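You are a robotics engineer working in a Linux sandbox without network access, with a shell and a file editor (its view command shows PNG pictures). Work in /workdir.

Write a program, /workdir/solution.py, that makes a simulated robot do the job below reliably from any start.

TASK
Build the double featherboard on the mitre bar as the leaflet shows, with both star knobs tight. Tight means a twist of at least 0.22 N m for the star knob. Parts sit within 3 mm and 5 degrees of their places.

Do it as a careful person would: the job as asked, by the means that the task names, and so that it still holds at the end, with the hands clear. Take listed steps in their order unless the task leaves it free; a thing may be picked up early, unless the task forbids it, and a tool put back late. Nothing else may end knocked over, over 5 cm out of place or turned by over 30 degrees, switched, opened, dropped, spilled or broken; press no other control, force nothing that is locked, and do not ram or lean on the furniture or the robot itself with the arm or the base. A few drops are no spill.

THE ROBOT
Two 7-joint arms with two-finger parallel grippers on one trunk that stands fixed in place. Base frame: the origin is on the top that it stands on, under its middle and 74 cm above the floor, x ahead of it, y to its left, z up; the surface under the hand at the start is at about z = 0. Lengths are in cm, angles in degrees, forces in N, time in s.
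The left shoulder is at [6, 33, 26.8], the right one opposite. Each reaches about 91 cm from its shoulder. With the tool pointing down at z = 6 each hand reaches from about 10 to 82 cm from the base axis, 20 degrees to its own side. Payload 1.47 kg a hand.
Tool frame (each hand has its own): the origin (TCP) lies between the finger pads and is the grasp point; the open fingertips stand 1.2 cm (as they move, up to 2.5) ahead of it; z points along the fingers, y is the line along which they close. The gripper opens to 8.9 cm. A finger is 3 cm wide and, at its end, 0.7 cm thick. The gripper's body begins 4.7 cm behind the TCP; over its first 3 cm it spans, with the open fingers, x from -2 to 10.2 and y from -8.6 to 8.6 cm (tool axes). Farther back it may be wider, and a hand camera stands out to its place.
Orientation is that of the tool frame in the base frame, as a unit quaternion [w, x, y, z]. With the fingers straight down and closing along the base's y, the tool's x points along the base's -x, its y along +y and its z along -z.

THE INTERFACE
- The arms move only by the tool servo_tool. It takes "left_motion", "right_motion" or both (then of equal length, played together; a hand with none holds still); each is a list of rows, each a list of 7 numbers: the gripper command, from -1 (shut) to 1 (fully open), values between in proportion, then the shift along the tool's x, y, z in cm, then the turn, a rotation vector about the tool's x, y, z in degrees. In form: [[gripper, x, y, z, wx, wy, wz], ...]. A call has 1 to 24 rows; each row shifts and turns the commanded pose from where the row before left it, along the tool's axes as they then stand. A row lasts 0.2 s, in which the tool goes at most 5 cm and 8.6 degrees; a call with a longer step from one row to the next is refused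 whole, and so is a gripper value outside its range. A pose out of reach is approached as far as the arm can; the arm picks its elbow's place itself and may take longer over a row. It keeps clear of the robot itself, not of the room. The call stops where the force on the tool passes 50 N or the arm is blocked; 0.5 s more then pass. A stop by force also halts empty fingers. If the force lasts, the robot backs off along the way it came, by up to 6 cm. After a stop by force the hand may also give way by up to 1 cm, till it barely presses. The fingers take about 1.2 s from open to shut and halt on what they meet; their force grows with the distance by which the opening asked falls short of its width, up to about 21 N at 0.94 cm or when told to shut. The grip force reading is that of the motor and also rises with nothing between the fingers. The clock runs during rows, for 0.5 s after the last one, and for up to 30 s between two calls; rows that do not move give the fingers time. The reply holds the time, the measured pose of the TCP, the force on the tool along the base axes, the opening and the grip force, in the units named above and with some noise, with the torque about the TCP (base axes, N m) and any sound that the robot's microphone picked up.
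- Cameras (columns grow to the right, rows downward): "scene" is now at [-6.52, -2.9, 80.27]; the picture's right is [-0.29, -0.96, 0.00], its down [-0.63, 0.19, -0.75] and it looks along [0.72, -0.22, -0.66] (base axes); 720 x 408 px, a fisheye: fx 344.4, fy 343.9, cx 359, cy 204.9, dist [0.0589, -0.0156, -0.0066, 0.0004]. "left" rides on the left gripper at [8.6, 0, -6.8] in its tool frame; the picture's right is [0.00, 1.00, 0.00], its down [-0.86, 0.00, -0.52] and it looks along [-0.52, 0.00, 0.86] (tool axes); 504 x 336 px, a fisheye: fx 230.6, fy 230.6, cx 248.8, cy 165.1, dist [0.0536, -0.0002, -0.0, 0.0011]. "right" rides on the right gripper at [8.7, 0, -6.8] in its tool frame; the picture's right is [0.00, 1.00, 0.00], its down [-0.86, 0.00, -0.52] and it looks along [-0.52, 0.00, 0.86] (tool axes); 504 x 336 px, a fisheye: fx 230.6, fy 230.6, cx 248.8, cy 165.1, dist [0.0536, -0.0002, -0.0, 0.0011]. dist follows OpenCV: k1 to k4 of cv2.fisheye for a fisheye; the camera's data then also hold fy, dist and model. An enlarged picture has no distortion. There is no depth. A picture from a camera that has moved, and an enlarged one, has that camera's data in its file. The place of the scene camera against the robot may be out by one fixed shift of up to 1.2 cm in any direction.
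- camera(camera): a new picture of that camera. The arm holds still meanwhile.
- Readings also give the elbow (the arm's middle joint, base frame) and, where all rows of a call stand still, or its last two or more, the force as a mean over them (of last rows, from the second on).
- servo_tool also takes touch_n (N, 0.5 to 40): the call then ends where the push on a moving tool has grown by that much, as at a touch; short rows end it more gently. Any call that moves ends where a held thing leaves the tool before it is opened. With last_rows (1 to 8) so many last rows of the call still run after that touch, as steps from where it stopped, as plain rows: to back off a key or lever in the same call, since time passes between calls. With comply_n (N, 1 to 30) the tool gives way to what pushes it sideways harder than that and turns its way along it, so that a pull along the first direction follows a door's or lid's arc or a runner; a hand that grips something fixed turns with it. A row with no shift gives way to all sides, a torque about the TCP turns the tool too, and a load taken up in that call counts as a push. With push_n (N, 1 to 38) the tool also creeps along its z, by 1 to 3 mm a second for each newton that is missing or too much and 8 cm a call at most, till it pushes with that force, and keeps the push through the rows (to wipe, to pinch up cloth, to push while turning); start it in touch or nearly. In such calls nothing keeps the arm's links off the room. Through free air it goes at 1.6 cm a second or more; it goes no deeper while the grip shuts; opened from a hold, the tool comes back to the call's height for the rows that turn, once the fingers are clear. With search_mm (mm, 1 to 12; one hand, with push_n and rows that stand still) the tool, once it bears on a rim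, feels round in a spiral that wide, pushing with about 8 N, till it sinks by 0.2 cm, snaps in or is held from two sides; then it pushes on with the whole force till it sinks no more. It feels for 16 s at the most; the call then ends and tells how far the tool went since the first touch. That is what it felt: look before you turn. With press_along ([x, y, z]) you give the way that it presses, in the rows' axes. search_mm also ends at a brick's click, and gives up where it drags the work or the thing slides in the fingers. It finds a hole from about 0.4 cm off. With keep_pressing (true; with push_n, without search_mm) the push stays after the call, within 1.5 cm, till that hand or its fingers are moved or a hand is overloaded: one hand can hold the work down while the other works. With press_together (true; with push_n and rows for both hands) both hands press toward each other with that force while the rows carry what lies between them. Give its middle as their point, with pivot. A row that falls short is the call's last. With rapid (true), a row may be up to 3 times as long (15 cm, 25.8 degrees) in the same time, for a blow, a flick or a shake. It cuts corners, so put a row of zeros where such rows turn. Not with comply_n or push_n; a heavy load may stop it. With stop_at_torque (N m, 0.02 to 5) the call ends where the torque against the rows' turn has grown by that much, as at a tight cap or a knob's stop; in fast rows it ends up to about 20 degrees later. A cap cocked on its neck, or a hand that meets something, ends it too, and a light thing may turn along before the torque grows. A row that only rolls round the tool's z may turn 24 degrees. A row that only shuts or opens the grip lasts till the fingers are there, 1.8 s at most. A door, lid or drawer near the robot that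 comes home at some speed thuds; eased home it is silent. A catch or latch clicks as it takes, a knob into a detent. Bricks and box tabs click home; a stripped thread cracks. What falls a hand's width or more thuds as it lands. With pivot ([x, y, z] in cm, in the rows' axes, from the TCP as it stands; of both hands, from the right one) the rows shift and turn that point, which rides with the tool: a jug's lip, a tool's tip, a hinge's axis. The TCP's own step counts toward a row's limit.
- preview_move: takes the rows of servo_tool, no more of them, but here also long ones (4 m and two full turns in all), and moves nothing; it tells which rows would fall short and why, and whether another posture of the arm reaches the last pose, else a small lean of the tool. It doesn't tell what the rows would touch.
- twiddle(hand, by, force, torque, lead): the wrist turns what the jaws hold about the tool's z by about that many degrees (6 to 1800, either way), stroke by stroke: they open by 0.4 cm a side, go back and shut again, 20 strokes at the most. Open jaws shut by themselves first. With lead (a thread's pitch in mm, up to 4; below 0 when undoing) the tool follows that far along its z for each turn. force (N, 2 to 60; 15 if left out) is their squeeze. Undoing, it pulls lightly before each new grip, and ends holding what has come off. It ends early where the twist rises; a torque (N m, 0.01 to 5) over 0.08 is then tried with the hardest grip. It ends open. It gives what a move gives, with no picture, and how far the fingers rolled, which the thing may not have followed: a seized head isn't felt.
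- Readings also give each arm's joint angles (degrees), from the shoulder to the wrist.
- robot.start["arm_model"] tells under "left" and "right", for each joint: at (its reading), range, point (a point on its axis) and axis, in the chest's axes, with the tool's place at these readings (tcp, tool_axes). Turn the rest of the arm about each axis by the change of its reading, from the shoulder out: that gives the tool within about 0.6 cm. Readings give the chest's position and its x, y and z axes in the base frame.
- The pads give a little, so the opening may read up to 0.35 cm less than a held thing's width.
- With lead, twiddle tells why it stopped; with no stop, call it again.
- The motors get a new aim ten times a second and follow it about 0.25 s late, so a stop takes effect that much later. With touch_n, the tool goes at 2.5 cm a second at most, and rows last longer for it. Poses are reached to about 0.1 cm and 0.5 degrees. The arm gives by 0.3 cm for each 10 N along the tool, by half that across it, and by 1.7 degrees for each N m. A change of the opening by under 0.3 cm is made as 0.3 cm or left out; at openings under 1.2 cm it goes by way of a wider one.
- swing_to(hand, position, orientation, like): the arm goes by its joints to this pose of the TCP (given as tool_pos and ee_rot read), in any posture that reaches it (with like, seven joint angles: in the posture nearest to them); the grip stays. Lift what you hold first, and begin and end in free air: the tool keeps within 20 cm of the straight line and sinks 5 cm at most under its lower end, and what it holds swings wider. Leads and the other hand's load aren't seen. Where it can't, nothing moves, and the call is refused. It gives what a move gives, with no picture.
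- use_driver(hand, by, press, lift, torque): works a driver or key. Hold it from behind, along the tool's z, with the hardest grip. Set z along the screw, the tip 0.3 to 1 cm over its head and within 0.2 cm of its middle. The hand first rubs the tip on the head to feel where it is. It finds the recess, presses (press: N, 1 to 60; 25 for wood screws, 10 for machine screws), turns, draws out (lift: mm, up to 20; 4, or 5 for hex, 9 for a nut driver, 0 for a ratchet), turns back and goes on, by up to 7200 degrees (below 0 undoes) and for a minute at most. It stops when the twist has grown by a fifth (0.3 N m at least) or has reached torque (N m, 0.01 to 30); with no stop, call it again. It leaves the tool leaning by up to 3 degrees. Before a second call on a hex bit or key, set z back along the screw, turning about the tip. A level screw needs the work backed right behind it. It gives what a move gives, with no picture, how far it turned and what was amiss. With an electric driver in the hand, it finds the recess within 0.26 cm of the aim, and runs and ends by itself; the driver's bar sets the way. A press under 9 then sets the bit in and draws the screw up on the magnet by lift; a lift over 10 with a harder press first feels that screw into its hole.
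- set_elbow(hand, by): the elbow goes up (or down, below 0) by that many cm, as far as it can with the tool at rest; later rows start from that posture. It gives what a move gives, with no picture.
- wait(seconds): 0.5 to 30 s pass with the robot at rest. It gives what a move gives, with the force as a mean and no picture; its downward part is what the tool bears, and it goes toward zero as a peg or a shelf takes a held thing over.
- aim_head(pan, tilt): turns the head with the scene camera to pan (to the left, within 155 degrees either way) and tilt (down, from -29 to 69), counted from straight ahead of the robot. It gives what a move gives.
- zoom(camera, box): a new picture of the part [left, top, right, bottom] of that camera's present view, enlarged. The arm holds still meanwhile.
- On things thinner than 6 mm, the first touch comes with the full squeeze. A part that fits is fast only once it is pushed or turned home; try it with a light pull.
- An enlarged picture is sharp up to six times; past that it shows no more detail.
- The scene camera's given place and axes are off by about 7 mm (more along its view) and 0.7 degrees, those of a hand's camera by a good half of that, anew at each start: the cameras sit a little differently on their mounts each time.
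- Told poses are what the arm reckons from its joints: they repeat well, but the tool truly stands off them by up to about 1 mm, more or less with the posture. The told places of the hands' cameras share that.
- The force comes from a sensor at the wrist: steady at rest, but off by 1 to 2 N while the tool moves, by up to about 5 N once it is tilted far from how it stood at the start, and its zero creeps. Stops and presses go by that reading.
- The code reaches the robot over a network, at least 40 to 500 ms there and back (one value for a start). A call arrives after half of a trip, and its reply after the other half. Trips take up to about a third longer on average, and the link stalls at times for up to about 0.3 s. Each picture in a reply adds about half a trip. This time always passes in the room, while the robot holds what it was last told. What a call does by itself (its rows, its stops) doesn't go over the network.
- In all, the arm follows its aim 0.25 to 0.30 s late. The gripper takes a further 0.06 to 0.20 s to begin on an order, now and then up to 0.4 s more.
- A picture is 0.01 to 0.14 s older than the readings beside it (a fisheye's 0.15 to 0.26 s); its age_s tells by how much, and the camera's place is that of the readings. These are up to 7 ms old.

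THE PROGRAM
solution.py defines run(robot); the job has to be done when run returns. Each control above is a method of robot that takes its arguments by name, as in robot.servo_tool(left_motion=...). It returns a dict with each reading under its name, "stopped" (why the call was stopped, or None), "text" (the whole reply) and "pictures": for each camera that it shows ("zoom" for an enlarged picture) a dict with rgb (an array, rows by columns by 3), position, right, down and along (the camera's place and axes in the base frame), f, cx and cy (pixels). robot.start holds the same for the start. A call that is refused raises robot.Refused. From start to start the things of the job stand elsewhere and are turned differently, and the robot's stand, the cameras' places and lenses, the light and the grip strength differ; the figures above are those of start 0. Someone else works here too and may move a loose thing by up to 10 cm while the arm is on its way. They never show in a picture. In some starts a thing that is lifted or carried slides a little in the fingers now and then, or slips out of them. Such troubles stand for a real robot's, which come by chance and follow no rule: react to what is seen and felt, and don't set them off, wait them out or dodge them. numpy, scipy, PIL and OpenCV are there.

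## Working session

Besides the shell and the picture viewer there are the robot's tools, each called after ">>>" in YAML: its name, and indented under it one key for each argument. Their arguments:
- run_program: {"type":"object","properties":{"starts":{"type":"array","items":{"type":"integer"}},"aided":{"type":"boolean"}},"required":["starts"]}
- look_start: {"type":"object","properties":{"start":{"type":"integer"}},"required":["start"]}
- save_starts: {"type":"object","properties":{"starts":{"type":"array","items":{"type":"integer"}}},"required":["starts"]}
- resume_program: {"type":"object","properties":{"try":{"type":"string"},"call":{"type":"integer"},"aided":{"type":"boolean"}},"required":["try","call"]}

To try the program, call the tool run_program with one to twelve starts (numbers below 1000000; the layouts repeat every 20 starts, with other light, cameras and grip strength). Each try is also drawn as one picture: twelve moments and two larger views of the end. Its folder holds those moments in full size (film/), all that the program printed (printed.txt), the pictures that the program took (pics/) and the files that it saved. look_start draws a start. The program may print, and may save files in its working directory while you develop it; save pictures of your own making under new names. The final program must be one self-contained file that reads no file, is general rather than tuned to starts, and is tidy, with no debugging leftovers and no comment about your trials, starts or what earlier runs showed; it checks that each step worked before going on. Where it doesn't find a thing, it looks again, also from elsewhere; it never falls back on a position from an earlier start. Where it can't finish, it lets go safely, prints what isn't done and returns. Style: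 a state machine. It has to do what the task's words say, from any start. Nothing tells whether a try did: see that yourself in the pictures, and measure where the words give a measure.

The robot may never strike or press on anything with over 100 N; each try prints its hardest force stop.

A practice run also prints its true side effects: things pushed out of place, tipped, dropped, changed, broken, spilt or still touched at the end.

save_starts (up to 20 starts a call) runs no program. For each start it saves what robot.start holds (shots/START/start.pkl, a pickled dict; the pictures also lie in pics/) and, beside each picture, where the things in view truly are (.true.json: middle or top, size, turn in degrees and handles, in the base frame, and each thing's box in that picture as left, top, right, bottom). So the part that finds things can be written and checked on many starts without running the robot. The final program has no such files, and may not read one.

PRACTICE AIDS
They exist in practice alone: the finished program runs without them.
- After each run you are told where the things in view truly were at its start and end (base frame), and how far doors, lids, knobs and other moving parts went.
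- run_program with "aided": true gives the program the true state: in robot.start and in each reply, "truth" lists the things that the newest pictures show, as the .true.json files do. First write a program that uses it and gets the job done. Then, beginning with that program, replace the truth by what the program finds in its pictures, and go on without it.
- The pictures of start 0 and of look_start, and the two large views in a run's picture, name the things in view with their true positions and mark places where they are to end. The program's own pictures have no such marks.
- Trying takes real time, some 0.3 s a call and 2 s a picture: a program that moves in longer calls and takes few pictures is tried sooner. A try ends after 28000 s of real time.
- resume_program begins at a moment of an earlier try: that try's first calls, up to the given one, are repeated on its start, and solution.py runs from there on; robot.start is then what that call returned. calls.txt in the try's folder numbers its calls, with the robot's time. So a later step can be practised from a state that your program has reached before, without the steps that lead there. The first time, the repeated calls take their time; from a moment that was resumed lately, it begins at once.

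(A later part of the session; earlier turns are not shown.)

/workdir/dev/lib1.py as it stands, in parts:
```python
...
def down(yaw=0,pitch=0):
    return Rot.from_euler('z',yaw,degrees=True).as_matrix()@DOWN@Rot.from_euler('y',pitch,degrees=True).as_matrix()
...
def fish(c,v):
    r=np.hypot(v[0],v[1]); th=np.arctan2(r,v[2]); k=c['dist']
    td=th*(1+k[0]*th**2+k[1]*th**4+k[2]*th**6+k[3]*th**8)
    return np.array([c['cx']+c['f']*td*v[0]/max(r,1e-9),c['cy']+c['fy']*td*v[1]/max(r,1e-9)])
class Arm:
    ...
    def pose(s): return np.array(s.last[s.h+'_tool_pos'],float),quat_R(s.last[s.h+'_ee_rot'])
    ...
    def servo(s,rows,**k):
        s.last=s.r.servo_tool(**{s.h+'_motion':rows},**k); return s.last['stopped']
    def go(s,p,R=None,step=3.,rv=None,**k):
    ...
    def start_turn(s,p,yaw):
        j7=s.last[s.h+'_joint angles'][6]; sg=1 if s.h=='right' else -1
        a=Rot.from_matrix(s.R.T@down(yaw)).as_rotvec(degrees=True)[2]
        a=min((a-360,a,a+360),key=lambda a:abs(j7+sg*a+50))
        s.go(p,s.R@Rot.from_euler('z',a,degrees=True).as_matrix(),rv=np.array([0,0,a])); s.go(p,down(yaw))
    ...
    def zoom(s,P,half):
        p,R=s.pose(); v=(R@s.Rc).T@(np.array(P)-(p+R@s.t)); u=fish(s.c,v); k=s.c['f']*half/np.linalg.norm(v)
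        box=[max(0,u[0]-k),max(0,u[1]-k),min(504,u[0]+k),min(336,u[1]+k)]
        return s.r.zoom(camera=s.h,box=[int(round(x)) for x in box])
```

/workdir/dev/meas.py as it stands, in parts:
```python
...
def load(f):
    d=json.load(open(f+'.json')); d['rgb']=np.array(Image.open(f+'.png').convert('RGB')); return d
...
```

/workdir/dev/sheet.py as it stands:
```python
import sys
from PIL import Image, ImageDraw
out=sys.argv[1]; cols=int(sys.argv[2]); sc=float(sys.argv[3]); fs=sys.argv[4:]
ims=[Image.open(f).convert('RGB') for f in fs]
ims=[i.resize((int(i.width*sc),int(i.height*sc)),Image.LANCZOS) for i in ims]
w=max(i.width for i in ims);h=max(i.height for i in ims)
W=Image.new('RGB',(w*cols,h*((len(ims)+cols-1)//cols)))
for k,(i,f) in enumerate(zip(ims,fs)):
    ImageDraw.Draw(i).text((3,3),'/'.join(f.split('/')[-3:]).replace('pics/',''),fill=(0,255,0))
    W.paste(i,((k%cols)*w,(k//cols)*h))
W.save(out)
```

```bash
cd /workdir/runs/; grep -E "^(shut|entered|seated|   bottom|\[)" $(ls -d * | tail -1)/printed.txt | cut -c1-140 | grep -v "^\[" | head -28
```

```text
shut           t22.6 p[41.99, 26.96, 5.96] F[-0.7, -0.8, 12.2] T[-0.02, -0.03, -0.01] w0.0 f15.0 j7 -76.4 
entered        t32.6 p[29.69, 1.9, 11.86] F[-0.3, -0.2, -0.1] T[0.04, -0.05, 0.0] w0.0 f15.8 j7 -39.2 
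seated         t38.1 p[29.71, 1.96, 5.33] F[-0.6, 0.2, 0.9] T[0.05, -0.03, 0.0] w0.0 f15.3 j7 -36.1 stopped in row 23 (left hand): the force
   bottom z 2.91
shut           t51.0 p[31.48, 21.99, 5.24] F[0.0, -0.1, 0.3] T[0.03, -0.01, -0.01] w2.6 f20.4 j7 -65.4 
entered        t61.2 p[28.54, -2.5, 12.69] F[-0.5, -0.6, 0.3] T[0.06, 0.0, -0.01] w2.6 f21.4 j7 -32.9 
seated         t65.6 p[28.54, -2.53, 7.43] F[-0.4, -0.3, 0.1] T[0.05, -0.08, -0.02] w2.6 f21.1 j7 -30.1 
   bottom z 4.17
shut           t78.4 p[31.5, 27.97, 5.21] F[-0.1, -0.7, 0.3] T[0.11, -0.03, 0.0] w2.6 f20.7 j7 -73.8 
entered        t88.3 p[28.53, 6.46, 12.56] F[-0.7, -0.2, 0.0] T[0.08, -0.03, -0.01] w2.6 f20.9 j7 -44.2 
seated         t92.7 p[28.56, 6.45, 7.38] F[0.0, 0.1, 0.0] T[-0.01, -0.01, -0.02] w2.6 f21.1 j7 -42.7 
   bottom z 4.12
shut           t107.7 p[41.67, -21.95, 4.43] F[0.2, -0.2, 0.0] T[0.07, 0.03, -0.01] w5.61 f20.7 j7 -70.0 
entered        t117.9 p[29.67, 1.98, 11.95] F[0.1, -0.3, 0.0] T[0.06, 0.02, -0.01] w0.0 f17.4 j7 -34.3 
seated         t120.6 p[29.7, 2.02, 8.95] F[0.2, -0.2, 0.0] T[0.04, 0.05, 0.0] w0.0 f17.2 j7 -32.3 
   bottom z 6.53
shut           t132.9 p[40.5, 2.06, 5.52] F[0.1, -0.1, 0.3] T[0.04, 0.01, -0.01] w2.39 f21.1 j7 -37.8 
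entered        t141.9 p[28.48, 1.96, 12.13] F[0.3, 0.0, -0.6] T[0.01, 0.05, -0.01] w2.39 f20.8 j7 -33.7 
seated         t143.6 p[28.47, 1.97, 10.73] F[0.2, -0.1, -0.5] T[0.03, 0.04, -0.01] w2.39 f21.3 j7 -32.8 
   bottom z 8.11
shut           t158.9 p[25.06, 21.92, 5.53] F[0.1, -0.5, 0.2] T[0.07, -0.01, -0.02] w2.39 f20.7 j7 -61.3 
entered        t171.5 p[28.56, -2.52, 11.79] F[0.1, -0.2, 0.0] T[0.03, 0.0, -0.03] w2.39 f21.0 j7 -32.5 
seated         t172.9 p[28.54, -2.6, 11.23] F[-0.2, -0.1, 0.1] T[0.01, -0.04, -0.01] w2.39 f20.9 j7 -32.1 
   bottom z 8.91
shut           t185.1 p[25.02, 27.9, 5.54] F[0.0, -0.3, 0.5] T[0.05, -0.04, -0.01] w2.39 f21.0 j7 -53.9 
entered        t195.2 p[28.56, 6.42, 11.82] F[-0.3, -0.1, 0.0] T[0.03, -0.05, -0.01] w2.39 f20.3 j7 -36.4 
seated         t196.6 p[28.55, 6.39, 11.19] F[-0.3, -0.4, 0.3] T[0.07, -0.05, -0.02] w2.39 f21.4 j7 -36.5 
   bottom z 8.87
```

```bash
cd /workdir/runs/007_start0; grep -nE "^(at part|shut|lifted|over|entered|seated)" printed.txt | cut -c1-135 | sed -n '1,4p;19,22p;43,48p'; grep -n -B2 -A1 "^t: 287" printed.txt | cut -c1-200; cd pics; ls | grep zoom.png | tr '\n' ' '; F=($(ls *zoom.png)); python3 /workdir/dev/sheet.py /workdir/pics/a.png 5 0.6 ${F[0]} ${F[3]} ${F[4]} ${F[5]} ${F[9]} ${F[12]} ${F[13]} ${F[15]} ${F[16]} ${F[22]}
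```

```text
1:at part        t20.4 p[41.72, 27.11, 5.34] F[-0.2, -0.3, 1.4] T[0.03, 0.02, 0.0] w7.19 f0.5 j7 -76.9 stopped in row 5 (left hand): th
2:shut           t22.6 p[41.99, 26.96, 5.96] F[-0.7, -0.8, 12.2] T[-0.02, -0.03, -0.01] w0.0 f15.0 j7 -76.4 
3:lifted         t23.8 p[41.62, 27.04, 7.08] F[-0.7, 0.3, -0.2] T[-0.03, -0.1, -0.02] w0.0 f16.1 j7 -75.5 stopped in row 4 (left hand):
4:over           t28.0 p[29.69, 1.9, 13.59] F[0.1, -0.3, -0.3] T[0.05, 0.0, -0.02] w0.0 f16.1 j7 -39.6 
28:at part        t105.6 p[41.67, -21.95, 4.4] F[0.1, -0.1, 0.1] T[0.03, 0.03, -0.01] w7.19 f0.2 j7 -70.0 
29:shut           t107.7 p[41.67, -21.95, 4.43] F[0.2, -0.2, 0.0] T[0.07, 0.03, -0.01] w5.61 f20.7 j7 -70.0 
30:lifted         t109.4 p[41.7, -21.97, 6.95] F[0.3, -0.1, -1.1] T[0.04, 0.03, -0.01] w5.61 f21.0 j7 -70.3 
31:over           t113.3 p[29.64, 2.07, 13.75] F[0.0, 0.0, -0.1] T[0.03, 0.0, -0.01] w0.0 f17.0 j7 -35.0 
64:at part        t208.9 p[29.42, -17.97, 5.62] F[0.2, -0.1, 0.3] T[0.03, 0.04, 0.0] w5.12 f0.2 j7 -61.8 
65:shut           t210.2 p[29.42, -17.97, 5.64] F[0.3, -0.2, 0.5] T[0.05, 0.05, 0.0] w3.53 f21.3 j7 -61.8 
66:lifted         t211.9 p[29.46, -18.02, 8.15] F[0.1, -0.2, -0.3] T[0.05, 0.03, 0.0] w3.53 f20.9 j7 -62.1 
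67:over           t215.8 p[28.46, 6.53, 14.92] F[0.2, -0.3, -0.4] T[0.07, 0.03, 0.01] w3.53 f21.3 j7 -28.5 
68:entered        t220.4 p[28.5, 6.51, 13.76] F[0.0, 0.1, 0.4] T[0.02, 0.01, 0.0] w3.53 f20.9 j7 -27.9 stopped in row 18 (right hand): 
69:seated         t221.6 p[28.51, 6.51, 13.76] F[-0.2, -0.3, 0.7] T[0.04, 0.04, 0.0] w3.53 f21.3 j7 -27.9 stopped in row 3 (right hand)
69-seated         t221.6 p[28.51, 6.51, 13.76] F[-0.2, -0.3, 0.7] T[0.04, 0.04, 0.0] w3.53 f21.3 j7 -27.9 stopped in row 3 (right hand): the force on the tool changed by as much as was asked; the comm
70-   bottom z 10.15
71:t: 287.4
72-left_tool_pos: [33.09, 29.91, 20.04]
011_zoom.png 020_zoom.png 026_zoom.png 031_zoom.png 040_zoom.png 046_zoom.png 051_zoom.png 060_zoom.png 066_zoom.png 072_zoom.png 081_zoom.png 087_zoom.png 092_zoom.png 100_zoom.png 106_zoom.png 112_zoom.png 120_zoom.png 126_zoom.png 131_zoom.png 139_zoom.png 144_zoom.png 150_zoom.png 158_zoom.png 165_zoom.png 
```

View /workdir/pics/a.png

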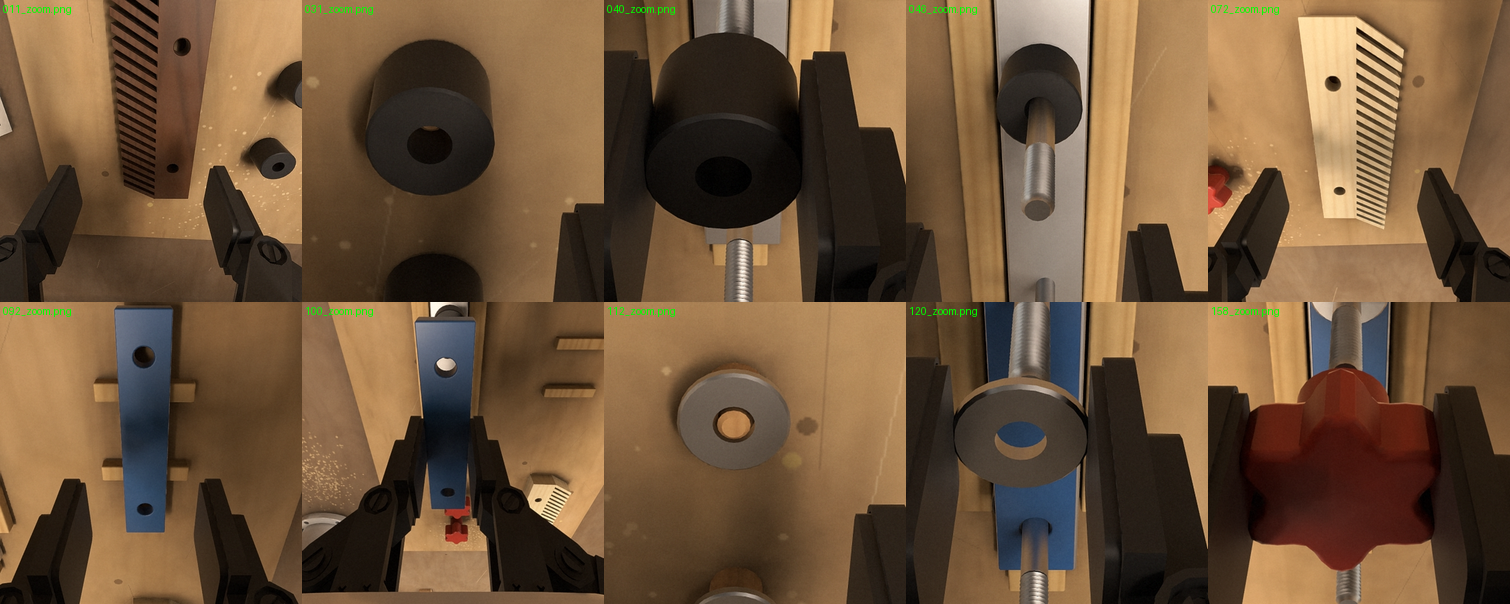

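```bash
cd /workdir
cat dev/lib1.py > solution.py; cat >> solution.py <<'EOF'
def truth(r,name): return [t for t in r['truth'] if t['name']==name]
def zoomp(s,P):
    p,R=s.pose(); u=np.array([fish(s.c,(R@s.Rc).T@(np.array(q)-(p+R@s.t))) for q in P])
    lo=np.maximum(u.min(0)-8,0); hi=np.minimum(u.max(0)+8,[504,336])
    return s.r.zoom(camera=s.h,box=[int(x) for x in (*lo,*hi)])
def elbow(a):
    b=a.last; a.last=a.r.set_elbow(hand=a.h,by=15)
    print('elbow',a.h,b[a.h+'_elbow'],b[a.h+'_joint angles'],'->',a.last[a.h+'_elbow'],a.last[a.h+'_joint angles'],np.round(a.pose()[0]-a.p,2),a.last['stopped'])
def run(robot):
    L=Arm(robot,'left'); R=Arm(robot,'right')
    R.start_turn([30,-36,30],-90); L.start_turn([30,36,30],90)
    elbow(R); elbow(L)
    robot.aim_head(pan=0,tilt=62); r=robot.camera(camera='scene'); robot.zoom(camera='scene',box=[190,90,530,330])
    y0=truth(r,'mitre bar')[0]['centre'][1]
    P=[[28.5+i*1.5,y0+j*10.5,2.95] for i in (-1,1) for j in (-1,1)]+[[28.5,y0+j*4.5,10.2] for j in (-1,1)]
    for a,base,sg in ((L,90,1),(R,-90,-1)):
        a.go([33,y0+sg*22,20]); robot.camera(camera=a.h)
        zoomp(a,[[33+i*13,y0+sg*24+j*11,3] for i in (-1,1) for j in (-1,1)])
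        for d,z in ((-60,15),(40,18),(100,15),(160,15),(80,20),(0,14)):
            a.go([28.5,y0,z],down(base+sg*d)); a.servo([[1,0,0,0,0,0,0]]*2); print(d,a.last[a.h+'_joint angles'],a.last[a.h+'_elbow'])
            if d==0: elbow(a)
            zoomp(a,P)
        for dy in (-4.5,4.5):
            a.go([28.5,y0+dy,13.5]); a.servo([[1,0,0,0,0,0,0]]*2); a.zoom([28.5,y0+dy,9.3],2)
        print(robot.preview_move(**{a.h+'_motion':[[1,0,0,-1,0,0,0]]})['text'])
        a.go([30,sg*36,30]); elbow(a)
EOF
```

```text
(no output)
```

>>> run_program:
  starts: [0,14,3,7]
  aided: true

```text
start 0: the program ran to its end; ended at 96 s after 72 calls; force stops 0; side effects: none; picture: runs/008_start0/film.png
truly, at the start (base frame, cm): walnut comb middle [41.7, 26.3, 2.8], turned -86.0 degrees; maple comb middle [41.7, -22.8, 2.8], turned -93.0 degrees; clamp strap middle [40.5, 2.0, 3.2], turned -90.0 degrees; spacer middle [31.5, 22.0, 3.1], turned -90.0 degrees; thick washer middle [25.0, 22.0, 3.3], turned -90.0 degrees; spacer middle [31.5, 28.0, 3.1], turned -90.0 degrees; thick washer middle [25.0, 28.0, 3.3], turned -90.0 degrees; star knob middle [29.5, -18.0, 3.4], turned -90.0 degrees; star knob middle [29.5, -25.5, 3.4], turned -90.0 degrees; mitre bar middle [28.5, 2.0, 6.1], turned -90.0 degrees; featherboard kit board middle [34.5, 2.0, 1.8], turned -90.0 degrees; featherboard leaflet middle [63.6, 7.9, 13.3], turned -88.0 degrees
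truly, at the end (base frame, cm): walnut comb middle [41.7, 26.3, 2.8], turned -86.0 degrees; maple comb middle [41.7, -22.8, 2.8], turned -93.0 degrees; clamp strap middle [40.5, 2.0, 3.2], turned -90.0 degrees; spacer middle [31.5, 22.0, 3.1], turned -90.0 degrees; thick washer middle [25.0, 22.0, 3.3], turned -90.0 degrees; spacer middle [31.5, 28.0, 3.1], turned -90.0 degrees; thick washer middle [25.0, 28.0, 3.3], turned -90.0 degrees; star knob middle [29.5, -18.0, 3.4], turned -90.0 degrees; star knob middle [29.5, -25.5, 3.4], turned -90.0 degrees; mitre bar middle [28.5, 2.0, 6.1], turned -90.0 degrees; featherboard kit board middle [34.5, 2.0, 1.8], turned -90.0 degrees
elbow right [-12.49, -35.69, 49.99] [6.0, -48.9, -8.7, 143.5, -6.5, 85.1, -89.5] -> [-12.48, -35.8, 50.02] [6.0, -48.9, -8.8, 143.5, -6.5, 85.1, -89.5] [-0.12  0.01  0.02] None
elbow left [-11.8, 41.69, 49.0] [21.4, -51.2, -18.5, 143.0, -14.2, 87.0, -79.5] -> [-12.2, 38.9, 49.61] [14.3, -49.7, -14.1, 143.3, -10.7, 85.8, -84.0] [ 0.03  0.01 -0.11] None
-60 [46.3, -10.3, 7.5, 141.8, 2.3, 48.4, -97.7] [5.4, 32.6, 56.61]
40 [35.6, -13.7, 17.7, 139.2, 5.3, 53.8, -0.2] [3.4, 32.91, 56.49]
100 [28.5, -11.2, 25.1, 141.6, 6.4, 48.8, 59.0] [4.0, 31.5, 56.5]
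160 [21.7, -12.0, 31.8, 141.7, 8.5, 48.7, 117.5] [3.4, 31.09, 56.41]
80 [31.4, -15.7, 21.4, 137.0, 6.6, 57.6, 38.7] [2.2, 33.0, 56.32]
0 [39.4, -9.2, 14.5, 142.3, 3.0, 46.8, -38.4] [5.4, 31.81, 56.52]
elbow left [5.4, 31.81, 56.52] [39.4, -9.2, 14.5, 142.3, 3.0, 46.8, -38.4] -> [5.4, 31.81, 56.52] [39.4, -9.2, 14.5, 142.3, 3.0, 46.8, -38.4] [ 0.07 -0.04 -0.11] None
every row is in reach
elbow left [-11.81, 42.0, 48.9] [21.9, -51.7, -19.0, 143.1, -14.5, 87.2, -79.4] -> [-12.2, 39.51, 49.5] [15.6, -50.2, -14.9, 143.3, -11.3, 86.1, -83.3] [-0.07  0.01 -0.07] None
-60 [34.1, -4.4, 22.9, 135.2, 2.5, 49.0, -94.9] [6.99, -29.9, 56.41]
40 [28.4, -7.6, 28.2, 132.6, 4.3, 54.3, 3.9] [5.4, -30.5, 56.5]
100 [24.6, -5.0, 32.4, 135.3, 3.4, 49.0, 64.5] [6.51, -29.7, 56.4]
160 [21.5, -5.0, 35.5, 135.1, 3.6, 49.3, 124.5] [6.51, -29.51, 56.37]
80 [27.5, -9.6, 28.7, 130.8, 5.4, 57.7, 43.1] [4.5, -30.89, 56.5]
0 [32.1, -3.1, 24.9, 135.7, 1.9, 47.3, -34.1] [7.49, -29.39, 56.29]
elbow right [7.49, -29.39, 56.29] [32.1, -3.1, 24.9, 135.7, 1.9, 47.3, -34.1] -> [7.49, -29.39, 56.29] [32.1, -3.1, 24.9, 135.7, 1.9, 47.3, -34.1] [ 0.06  0.06 -0.01] None
every row is in reach
elbow right [-12.39, -39.11, 49.39] [14.5, -50.5, -14.4, 143.6, -10.9, 86.0, -84.0] -> [-12.49, -34.79, 49.98] [3.5, -48.8, -7.2, 143.8, -5.4, 84.8, -90.8] [-0.12 -0.07 -0.08] None

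start 14: the program ran to its end; ended at 115 s after 71 calls; force stops 0; side effects: none; picture: runs/008_start14/film.png
truly, at the start (base frame, cm): walnut comb middle [41.7, 11.3, 2.8], turned -86.0 degrees; maple comb middle [41.7, -37.8, 2.8], turned -93.0 degrees; clamp strap middle [40.5, -13.0, 3.2], turned -90.0 degrees; spacer middle [31.5, 7.0, 3.1], turned -90.0 degrees; thick washer middle [25.0, 7.0, 3.3], turned -90.0 degrees; spacer middle [31.5, 13.0, 3.1], turned -90.0 degrees; thick washer middle [25.0, 13.0, 3.3], turned -90.0 degrees; star knob middle [29.5, -33.0, 3.4], turned -90.0 degrees; star knob middle [29.5, -40.5, 3.4], turned -90.0 degrees; featherboard kit board middle [34.5, -13.0, 1.8], turned -90.0 degrees; mitre bar middle [28.5, -13.0, 6.1], turned -90.0 degrees; featherboard leaflet middle [63.4, -14.9, 13.3], turned -92.0 degrees
truly, at the end (base frame, cm): walnut comb middle [41.7, 11.3, 2.8], turned -86.0 degrees; maple comb middle [41.7, -37.8, 2.8], turned -93.0 degrees; clamp strap middle [40.5, -13.0, 3.2], turned -90.0 degrees; spacer middle [31.5, 7.0, 3.1], turned -90.0 degrees; thick washer middle [25.0, 7.0, 3.3], turned -90.0 degrees; spacer middle [31.5, 13.0, 3.1], turned -90.0 degrees; thick washer middle [25.0, 13.0, 3.3], turned -90.0 degrees; star knob middle [29.5, -33.0, 3.4], turned -90.0 degrees; star knob middle [29.5, -40.5, 3.4], turned -90.0 degrees; mitre bar middle [28.5, -13.0, 6.1], turned -90.0 degrees; featherboard kit board middle [34.5, -13.0, 1.8], turned -90.0 degrees; featherboard leaflet middle [63.4, -14.9, 13.3], turned -92.0 degrees
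elbow right [-10.51, -47.11, 47.2] [34.5, -55.7, -25.7, 142.4, -21.0, 90.4, -70.7] -> [-12.4, -37.5, 49.71] [10.6, -49.5, -11.6, 143.5, -8.9, 85.4, -86.1] [-0.05  0.    0.03] None
elbow left [-1.0, 37.2, 55.4] [31.0, -26.0, 0.0, 127.3, -0.1, 78.7, -126.8] -> [-1.0, 37.19, 55.39] [31.0, -26.0, 0.0, 127.3, -0.1, 78.7, -126.8] [-0.53 -0.17 -0.11] None
-60 [44.0, 24.8, 12.7, 98.0, -6.6, 57.9, -69.0] [17.41, 20.41, 51.22]
40 [55.0, 22.5, -0.4, 95.6, 0.3, 62.0, 26.4] [15.2, 19.91, 51.91]
100 [64.3, 24.8, -11.2, 97.7, 5.5, 58.2, 83.5] [14.3, 18.21, 51.2]
160 [71.3, 25.6, -19.7, 97.8, 10.0, 58.4, 140.0] [13.09, 17.41, 51.1]
80 [60.7, 21.5, -7.0, 93.9, 2.8, 64.6, 65.0] [14.21, 19.72, 52.1]
0 [52.2, 25.1, 3.1, 98.8, -1.9, 56.2, -11.7] [16.3, 19.29, 51.09]
elbow left [16.3, 19.29, 51.09] [52.2, 25.1, 3.1, 98.8, -1.9, 56.2, -11.7] -> [16.3, 19.29, 51.09] [52.2, 25.1, 3.1, 98.8, -1.9, 56.2, -11.7] [10.71 -0.98 -0.21] None
every row is in reach
elbow left [-0.41, 38.42, 55.41] [41.3, -26.6, 2.1, 145.2, 0.7, 61.1, -25.1] -> [-0.41, 38.42, 55.41] [41.4, -26.6, 2.0, 145.2, 0.7, 61.1, -25.1] [ 0.87 -0.23  0.52] None
-60 [44.3, -27.9, -2.8, 156.7, -1.6, 51.0, -107.1] [-0.3, -39.52, 55.2]
40 [25.3, -32.1, 15.6, 153.4, 9.5, 57.8, -16.5] [-4.81, -36.49, 54.3]
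100 [13.5, -30.9, 28.3, 156.0, 17.5, 53.3, 37.5] [-5.41, -33.19, 54.3]
160 [0.9, -35.6, 40.2, 155.4, 27.0, 56.3, 89.6] [-7.88, -29.79, 52.97]
80 [17.9, -34.8, 21.6, 150.8, 13.5, 62.7, 19.8] [-6.7, -35.1, 53.69]
0 [34.0, -26.7, 7.9, 157.6, 4.5, 48.8, -51.6] [-1.5, -37.19, 55.32]
elbow right [-1.5, -37.19, 55.32] [34.0, -26.7, 7.9, 157.6, 4.5, 48.8, -51.6] -> [-1.5, -37.19, 55.32] [34.0, -26.7, 7.9, 157.6, 4.5, 48.8, -51.6] [0.09 0.02 0.  ] None
every row is in reach
elbow right [-12.1, -41.01, 49.01] [19.3, -51.4, -17.4, 143.4, -13.3, 86.4, -80.7] -> [-12.38, -37.8, 49.7] [11.4, -49.7, -12.2, 143.6, -9.3, 85.2, -85.6] [ 0.02 -0.04 -0.05] None

start 3: the program ran to its end; ended at 88 s after 72 calls; force stops 0; side effects: none; picture: runs/008_start3/film.png
truly, at the start (base frame, cm): walnut comb middle [41.8, 31.3, 2.8], turned -86.0 degrees; maple comb middle [41.7, -17.9, 2.8], turned -93.0 degrees; clamp strap middle [40.5, 7.0, 3.2], turned -90.0 degrees; spacer middle [31.5, 27.0, 3.1], turned -90.0 degrees; thick washer middle [25.0, 27.0, 3.3], turned -90.0 degrees; spacer middle [31.5, 33.0, 3.1], turned -90.0 degrees; thick washer middle [25.0, 33.0, 3.3], turned -90.0 degrees; star knob middle [29.5, -13.0, 3.4], turned -90.0 degrees; star knob middle [29.5, -20.5, 3.4], turned -90.0 degrees; featherboard leaflet middle [62.8, 8.5, 13.3], turned -90.0 degrees; featherboard kit board middle [34.5, 7.0, 1.8], turned -90.0 degrees; mitre bar middle [28.5, 7.0, 6.1], turned -90.0 degrees
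truly, at the end (base frame, cm): walnut comb middle [41.8, 31.3, 2.8], turned -86.0 degrees; maple comb middle [41.7, -17.9, 2.8], turned -93.0 degrees; clamp strap middle [40.5, 7.0, 3.2], turned -90.0 degrees; spacer middle [31.5, 27.0, 3.1], turned -90.0 degrees; thick washer middle [25.0, 27.0, 3.3], turned -90.0 degrees; spacer middle [31.5, 33.0, 3.1], turned -90.0 degrees; thick washer middle [25.0, 33.0, 3.3], turned -90.0 degrees; star knob middle [29.5, -13.0, 3.4], turned -90.0 degrees; star knob middle [29.5, -20.5, 3.4], turned -90.0 degrees; mitre bar middle [28.5, 7.0, 6.1], turned -90.0 degrees; featherboard kit board middle [34.5, 7.0, 1.8], turned -90.0 degrees; beech door wedge middle [22.0, -64.0, 1.4], turned 94.0 degrees; walnut candle block middle [13.5, -65.0, 1.4], turned 98.0 degrees
elbow right [-12.39, -34.22, 50.12] [2.0, -48.5, -6.1, 143.7, -4.5, 84.6, -91.7] -> [-12.39, -34.22, 50.12] [2.0, -48.5, -6.1, 143.7, -4.5, 84.6, -91.7] [-0.04  0.01 -0.06] None
elbow left [-10.79, 46.0, 47.6] [31.9, -54.8, -24.3, 142.5, -19.7, 89.6, -72.5] -> [-12.41, 33.61, 50.2] [0.5, -48.3, -5.0, 143.4, -3.8, 84.7, -92.4] [ 0.01 -0.03  0.11] None
-60 [32.3, -19.0, 16.5, 148.8, 7.1, 49.8, -106.4] [1.1, 34.29, 56.11]
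40 [15.3, -25.3, 31.9, 145.8, 15.8, 56.8, -14.1] [-2.89, 32.61, 55.23]
100 [2.8, -25.7, 45.2, 147.9, 22.7, 53.1, 40.9] [-3.49, 29.69, 54.8]
160 [-7.9, -31.6, 54.9, 147.3, 31.2, 56.4, 94.2] [-6.1, 27.0, 53.29]
80 [9.1, -28.7, 36.5, 143.3, 18.9, 61.7, 23.0] [-4.73, 31.59, 54.51]
0 [23.7, -18.8, 25.2, 149.7, 10.9, 47.9, -49.6] [0.6, 32.89, 56.1]
elbow left [0.6, 32.89, 56.1] [23.7, -18.8, 25.2, 149.7, 10.9, 47.9, -49.6] -> [0.6, 32.89, 56.1] [23.7, -18.8, 25.2, 149.7, 10.9, 47.9, -49.6] [0.06 0.01 0.1 ] None
every row is in reach
elbow left [-12.31, 36.21, 50.0] [7.2, -48.7, -9.7, 143.2, -7.0, 85.2, -88.6] -> [-12.31, 36.21, 50.0] [7.2, -48.7, -9.6, 143.2, -7.0, 85.2, -88.5] [-0.02  0.01  0.04] None
-60 [27.8, 4.1, 33.2, 126.5, -2.9, 50.0, -87.2] [10.39, -27.39, 55.7]
40 [30.1, 1.1, 30.6, 124.3, -0.8, 54.7, 11.2] [8.98, -28.2, 56.01]
100 [31.7, 4.1, 29.1, 126.2, -2.6, 50.4, 72.5] [10.3, -27.3, 55.7]
160 [34.1, 4.0, 26.7, 126.3, -2.2, 50.2, 132.1] [10.2, -27.3, 55.7]
80 [32.5, -0.4, 28.1, 122.3, 0.2, 58.0, 50.6] [8.4, -28.5, 56.09]
0 [31.1, 5.4, 29.8, 127.0, -3.5, 48.7, -26.5] [10.91, -27.0, 55.51]
elbow right [10.91, -27.0, 55.51] [31.1, 5.4, 29.8, 127.0, -3.5, 48.7, -26.5] -> [10.91, -27.0, 55.51] [31.1, 5.4, 29.8, 127.0, -3.5, 48.7, -26.5] [ 0.05 -0.06 -0.1 ] None
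every row is in reach
elbow right [-12.3, -38.09, 49.69] [12.2, -49.5, -12.9, 143.5, -9.6, 85.4, -85.5] -> [-12.19, -32.31, 50.29] [-3.1, -47.9, -2.7, 143.6, -2.1, 84.4, -94.6] [ 0.03 -0.02 -0.04] None

start 7: the program ran to its end; ended at 88 s after 71 calls; force stops 0; side effects: none; picture: runs/008_start7/film.png
truly, at the start (base frame, cm): walnut comb middle [41.8, 21.3, 2.8], turned -86.0 degrees; maple comb middle [41.7, -27.9, 2.8], turned -93.0 degrees; clamp strap middle [40.5, -3.0, 3.2], turned -90.0 degrees; spacer middle [31.5, 17.0, 3.1], turned -90.0 degrees; thick washer middle [25.0, 17.0, 3.3], turned -90.0 degrees; spacer middle [31.5, 23.0, 3.1], turned -90.0 degrees; thick washer middle [25.0, 23.0, 3.3], turned -90.0 degrees; star knob middle [29.5, -23.0, 3.4], turned -90.0 degrees; star knob middle [29.5, -30.5, 3.4], turned -90.0 degrees; mitre bar middle [28.5, -3.0, 6.1], turned -90.0 degrees; featherboard kit board middle [34.5, -3.0, 1.8], turned -90.0 degrees; featherboard leaflet middle [64.0, -2.1, 13.3], turned -91.0 degrees
truly, at the end (base frame, cm): walnut comb middle [41.8, 21.3, 2.8], turned -86.0 degrees; maple comb middle [41.7, -27.9, 2.8], turned -93.0 degrees; clamp strap middle [40.5, -3.0, 3.2], turned -90.0 degrees; spacer middle [31.5, 17.0, 3.1], turned -90.0 degrees; thick washer middle [25.0, 17.0, 3.3], turned -90.0 degrees; spacer middle [31.5, 23.0, 3.1], turned -90.0 degrees; thick washer middle [25.0, 23.0, 3.3], turned -90.0 degrees; star knob middle [29.5, -23.0, 3.4], turned -90.0 degrees; star knob middle [29.5, -30.5, 3.4], turned -90.0 degrees; mitre bar middle [28.5, -3.0, 6.1], turned -90.0 degrees; featherboard kit board middle [34.5, -3.0, 1.8], turned -90.0 degrees
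elbow right [-12.19, -38.0, 49.8] [11.8, -49.3, -12.5, 143.3, -9.4, 85.6, -85.8] -> [-12.2, -32.6, 50.29] [-2.2, -47.9, -3.3, 143.5, -2.4, 84.5, -94.4] [ 0.    0.01 -0.06] None
elbow left [-12.11, 40.0, 49.4] [16.9, -50.4, -15.7, 143.2, -12.1, 86.3, -82.5] -> [-12.39, 36.2, 49.99] [7.2, -48.8, -9.5, 143.4, -7.3, 85.1, -88.5] [-0.01  0.02 -0.03] None
-60 [35.0, -2.8, 22.9, 133.6, 1.4, 49.0, -93.0] [7.58, 29.4, 56.3]
40 [30.8, -6.1, 26.6, 131.3, 3.4, 54.0, 5.3] [6.1, 30.21, 56.41]
100 [28.1, -3.1, 29.8, 133.6, 1.7, 49.0, 66.6] [7.39, 29.29, 56.31]
160 [26.2, -3.0, 31.6, 133.5, 1.8, 49.2, 126.3] [7.41, 29.2, 56.3]
80 [30.1, -7.7, 27.0, 129.3, 4.1, 57.4, 44.6] [5.41, 30.61, 56.49]
0 [33.5, -1.4, 24.5, 134.1, 0.6, 47.4, -32.2] [8.2, 28.91, 56.18]
elbow left [8.2, 28.91, 56.18] [33.5, -1.4, 24.5, 134.1, 0.6, 47.4, -32.2] -> [8.2, 28.91, 56.18] [33.5, -1.4, 24.5, 134.1, 0.6, 47.4, -32.2] [ 0.04 -0.02 -0.11] None
every row is in reach
elbow left [-12.21, 39.59, 49.4] [15.9, -50.3, -15.0, 143.3, -11.5, 85.9, -82.9] -> [-12.4, 35.5, 50.1] [5.5, -48.6, -8.1, 143.6, -6.3, 84.7, -89.2] [ 0.05 -0.08 -0.05] None
-60 [27.5, -13.0, 25.2, 143.1, 7.4, 49.1, -102.8] [3.2, -31.9, 56.4]
40 [12.7, -18.8, 38.6, 140.3, 14.0, 55.6, -8.5] [-0.19, -31.01, 55.9]
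100 [0.8, -18.6, 51.1, 142.5, 18.6, 51.3, 48.4] [-0.31, -28.99, 55.6]
160 [-9.6, -23.9, 60.8, 142.0, 26.1, 53.5, 102.4] [-2.6, -26.9, 54.62]
80 [8.8, -22.2, 41.1, 138.4, 16.9, 59.6, 29.1] [-1.89, -30.72, 55.38]
0 [20.9, -12.5, 31.9, 144.0, 9.0, 47.1, -43.8] [3.1, -31.12, 56.39]
elbow right [3.1, -31.12, 56.39] [20.9, -12.5, 31.9, 144.0, 9.0, 47.1, -43.8] -> [3.1, -31.12, 56.39] [20.9, -12.5, 31.9, 144.0, 9.0, 47.1, -43.8] [ 0.05 -0.05 -0.09] None
every row is in reach
elbow right [-12.38, -35.8, 50.09] [6.0, -48.6, -8.9, 143.4, -6.7, 85.0, -89.1] -> [-12.38, -35.8, 50.09] [6.1, -48.6, -8.8, 143.5, -6.7, 84.9, -89.0] [ 0.   -0.07 -0.04] None
```

```bash
cd /workdir
cat > dev/wall.py <<'EOF'
import json,numpy as np,cv2,sys,glob
from PIL import Image
ims=[]
for s in (14,0):
    f=sorted(glob.glob(f'runs/008_start{s}/pics/*_scene.png'))[-1]; d=json.load(open(f[:-3]+'json')); im=np.array(Image.open(f).convert('RGB'))
    xs=np.arange(100,-30,-.3); ys=np.arange(100,-60,-.3); X,Y=np.meshgrid(xs,ys,indexing='ij')
    v=(np.stack([X,Y,0*X],-1)-d['position'])@np.array([d['right'],d['down'],d['along']]).T
    r=np.hypot(v[...,0],v[...,1]); th=np.arctan2(r,v[...,2]); k=d['dist']; td=th*(1+k[0]*th**2+k[1]*th**4+k[2]*th**6+k[3]*th**8)
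    o=cv2.remap(im,(d['cx']+d['f']*td*v[...,0]/r).astype('f'),(d['cy']+d['fy']*td*v[...,1]/r).astype('f'),cv2.INTER_LINEAR)
    for y in range(-40,100,20):
        j=int((100-y)/.3); cv2.line(o,(j,0),(j,430),(0,255,0),1); cv2.putText(o,str(y),(j,12),0,.4,(255,255,0))
    ims.append(o)
Image.fromarray(np.hstack(ims)).save('pics/a.png')
EOF
python3 dev/wall.py; head -8 runs/008_start14/calls.txt; cut -c1-200 runs/008_start14/calls.txt | grep -i stop | head
```

```text
1 3.2 s servo_tool
2 4.5 s servo_tool
3 7.0 s servo_tool
4 9.4 s servo_tool
5 11.1 s set_elbow
6 12.4 s set_elbow
7 14.3 s aim_head
8 14.8 s camera
```

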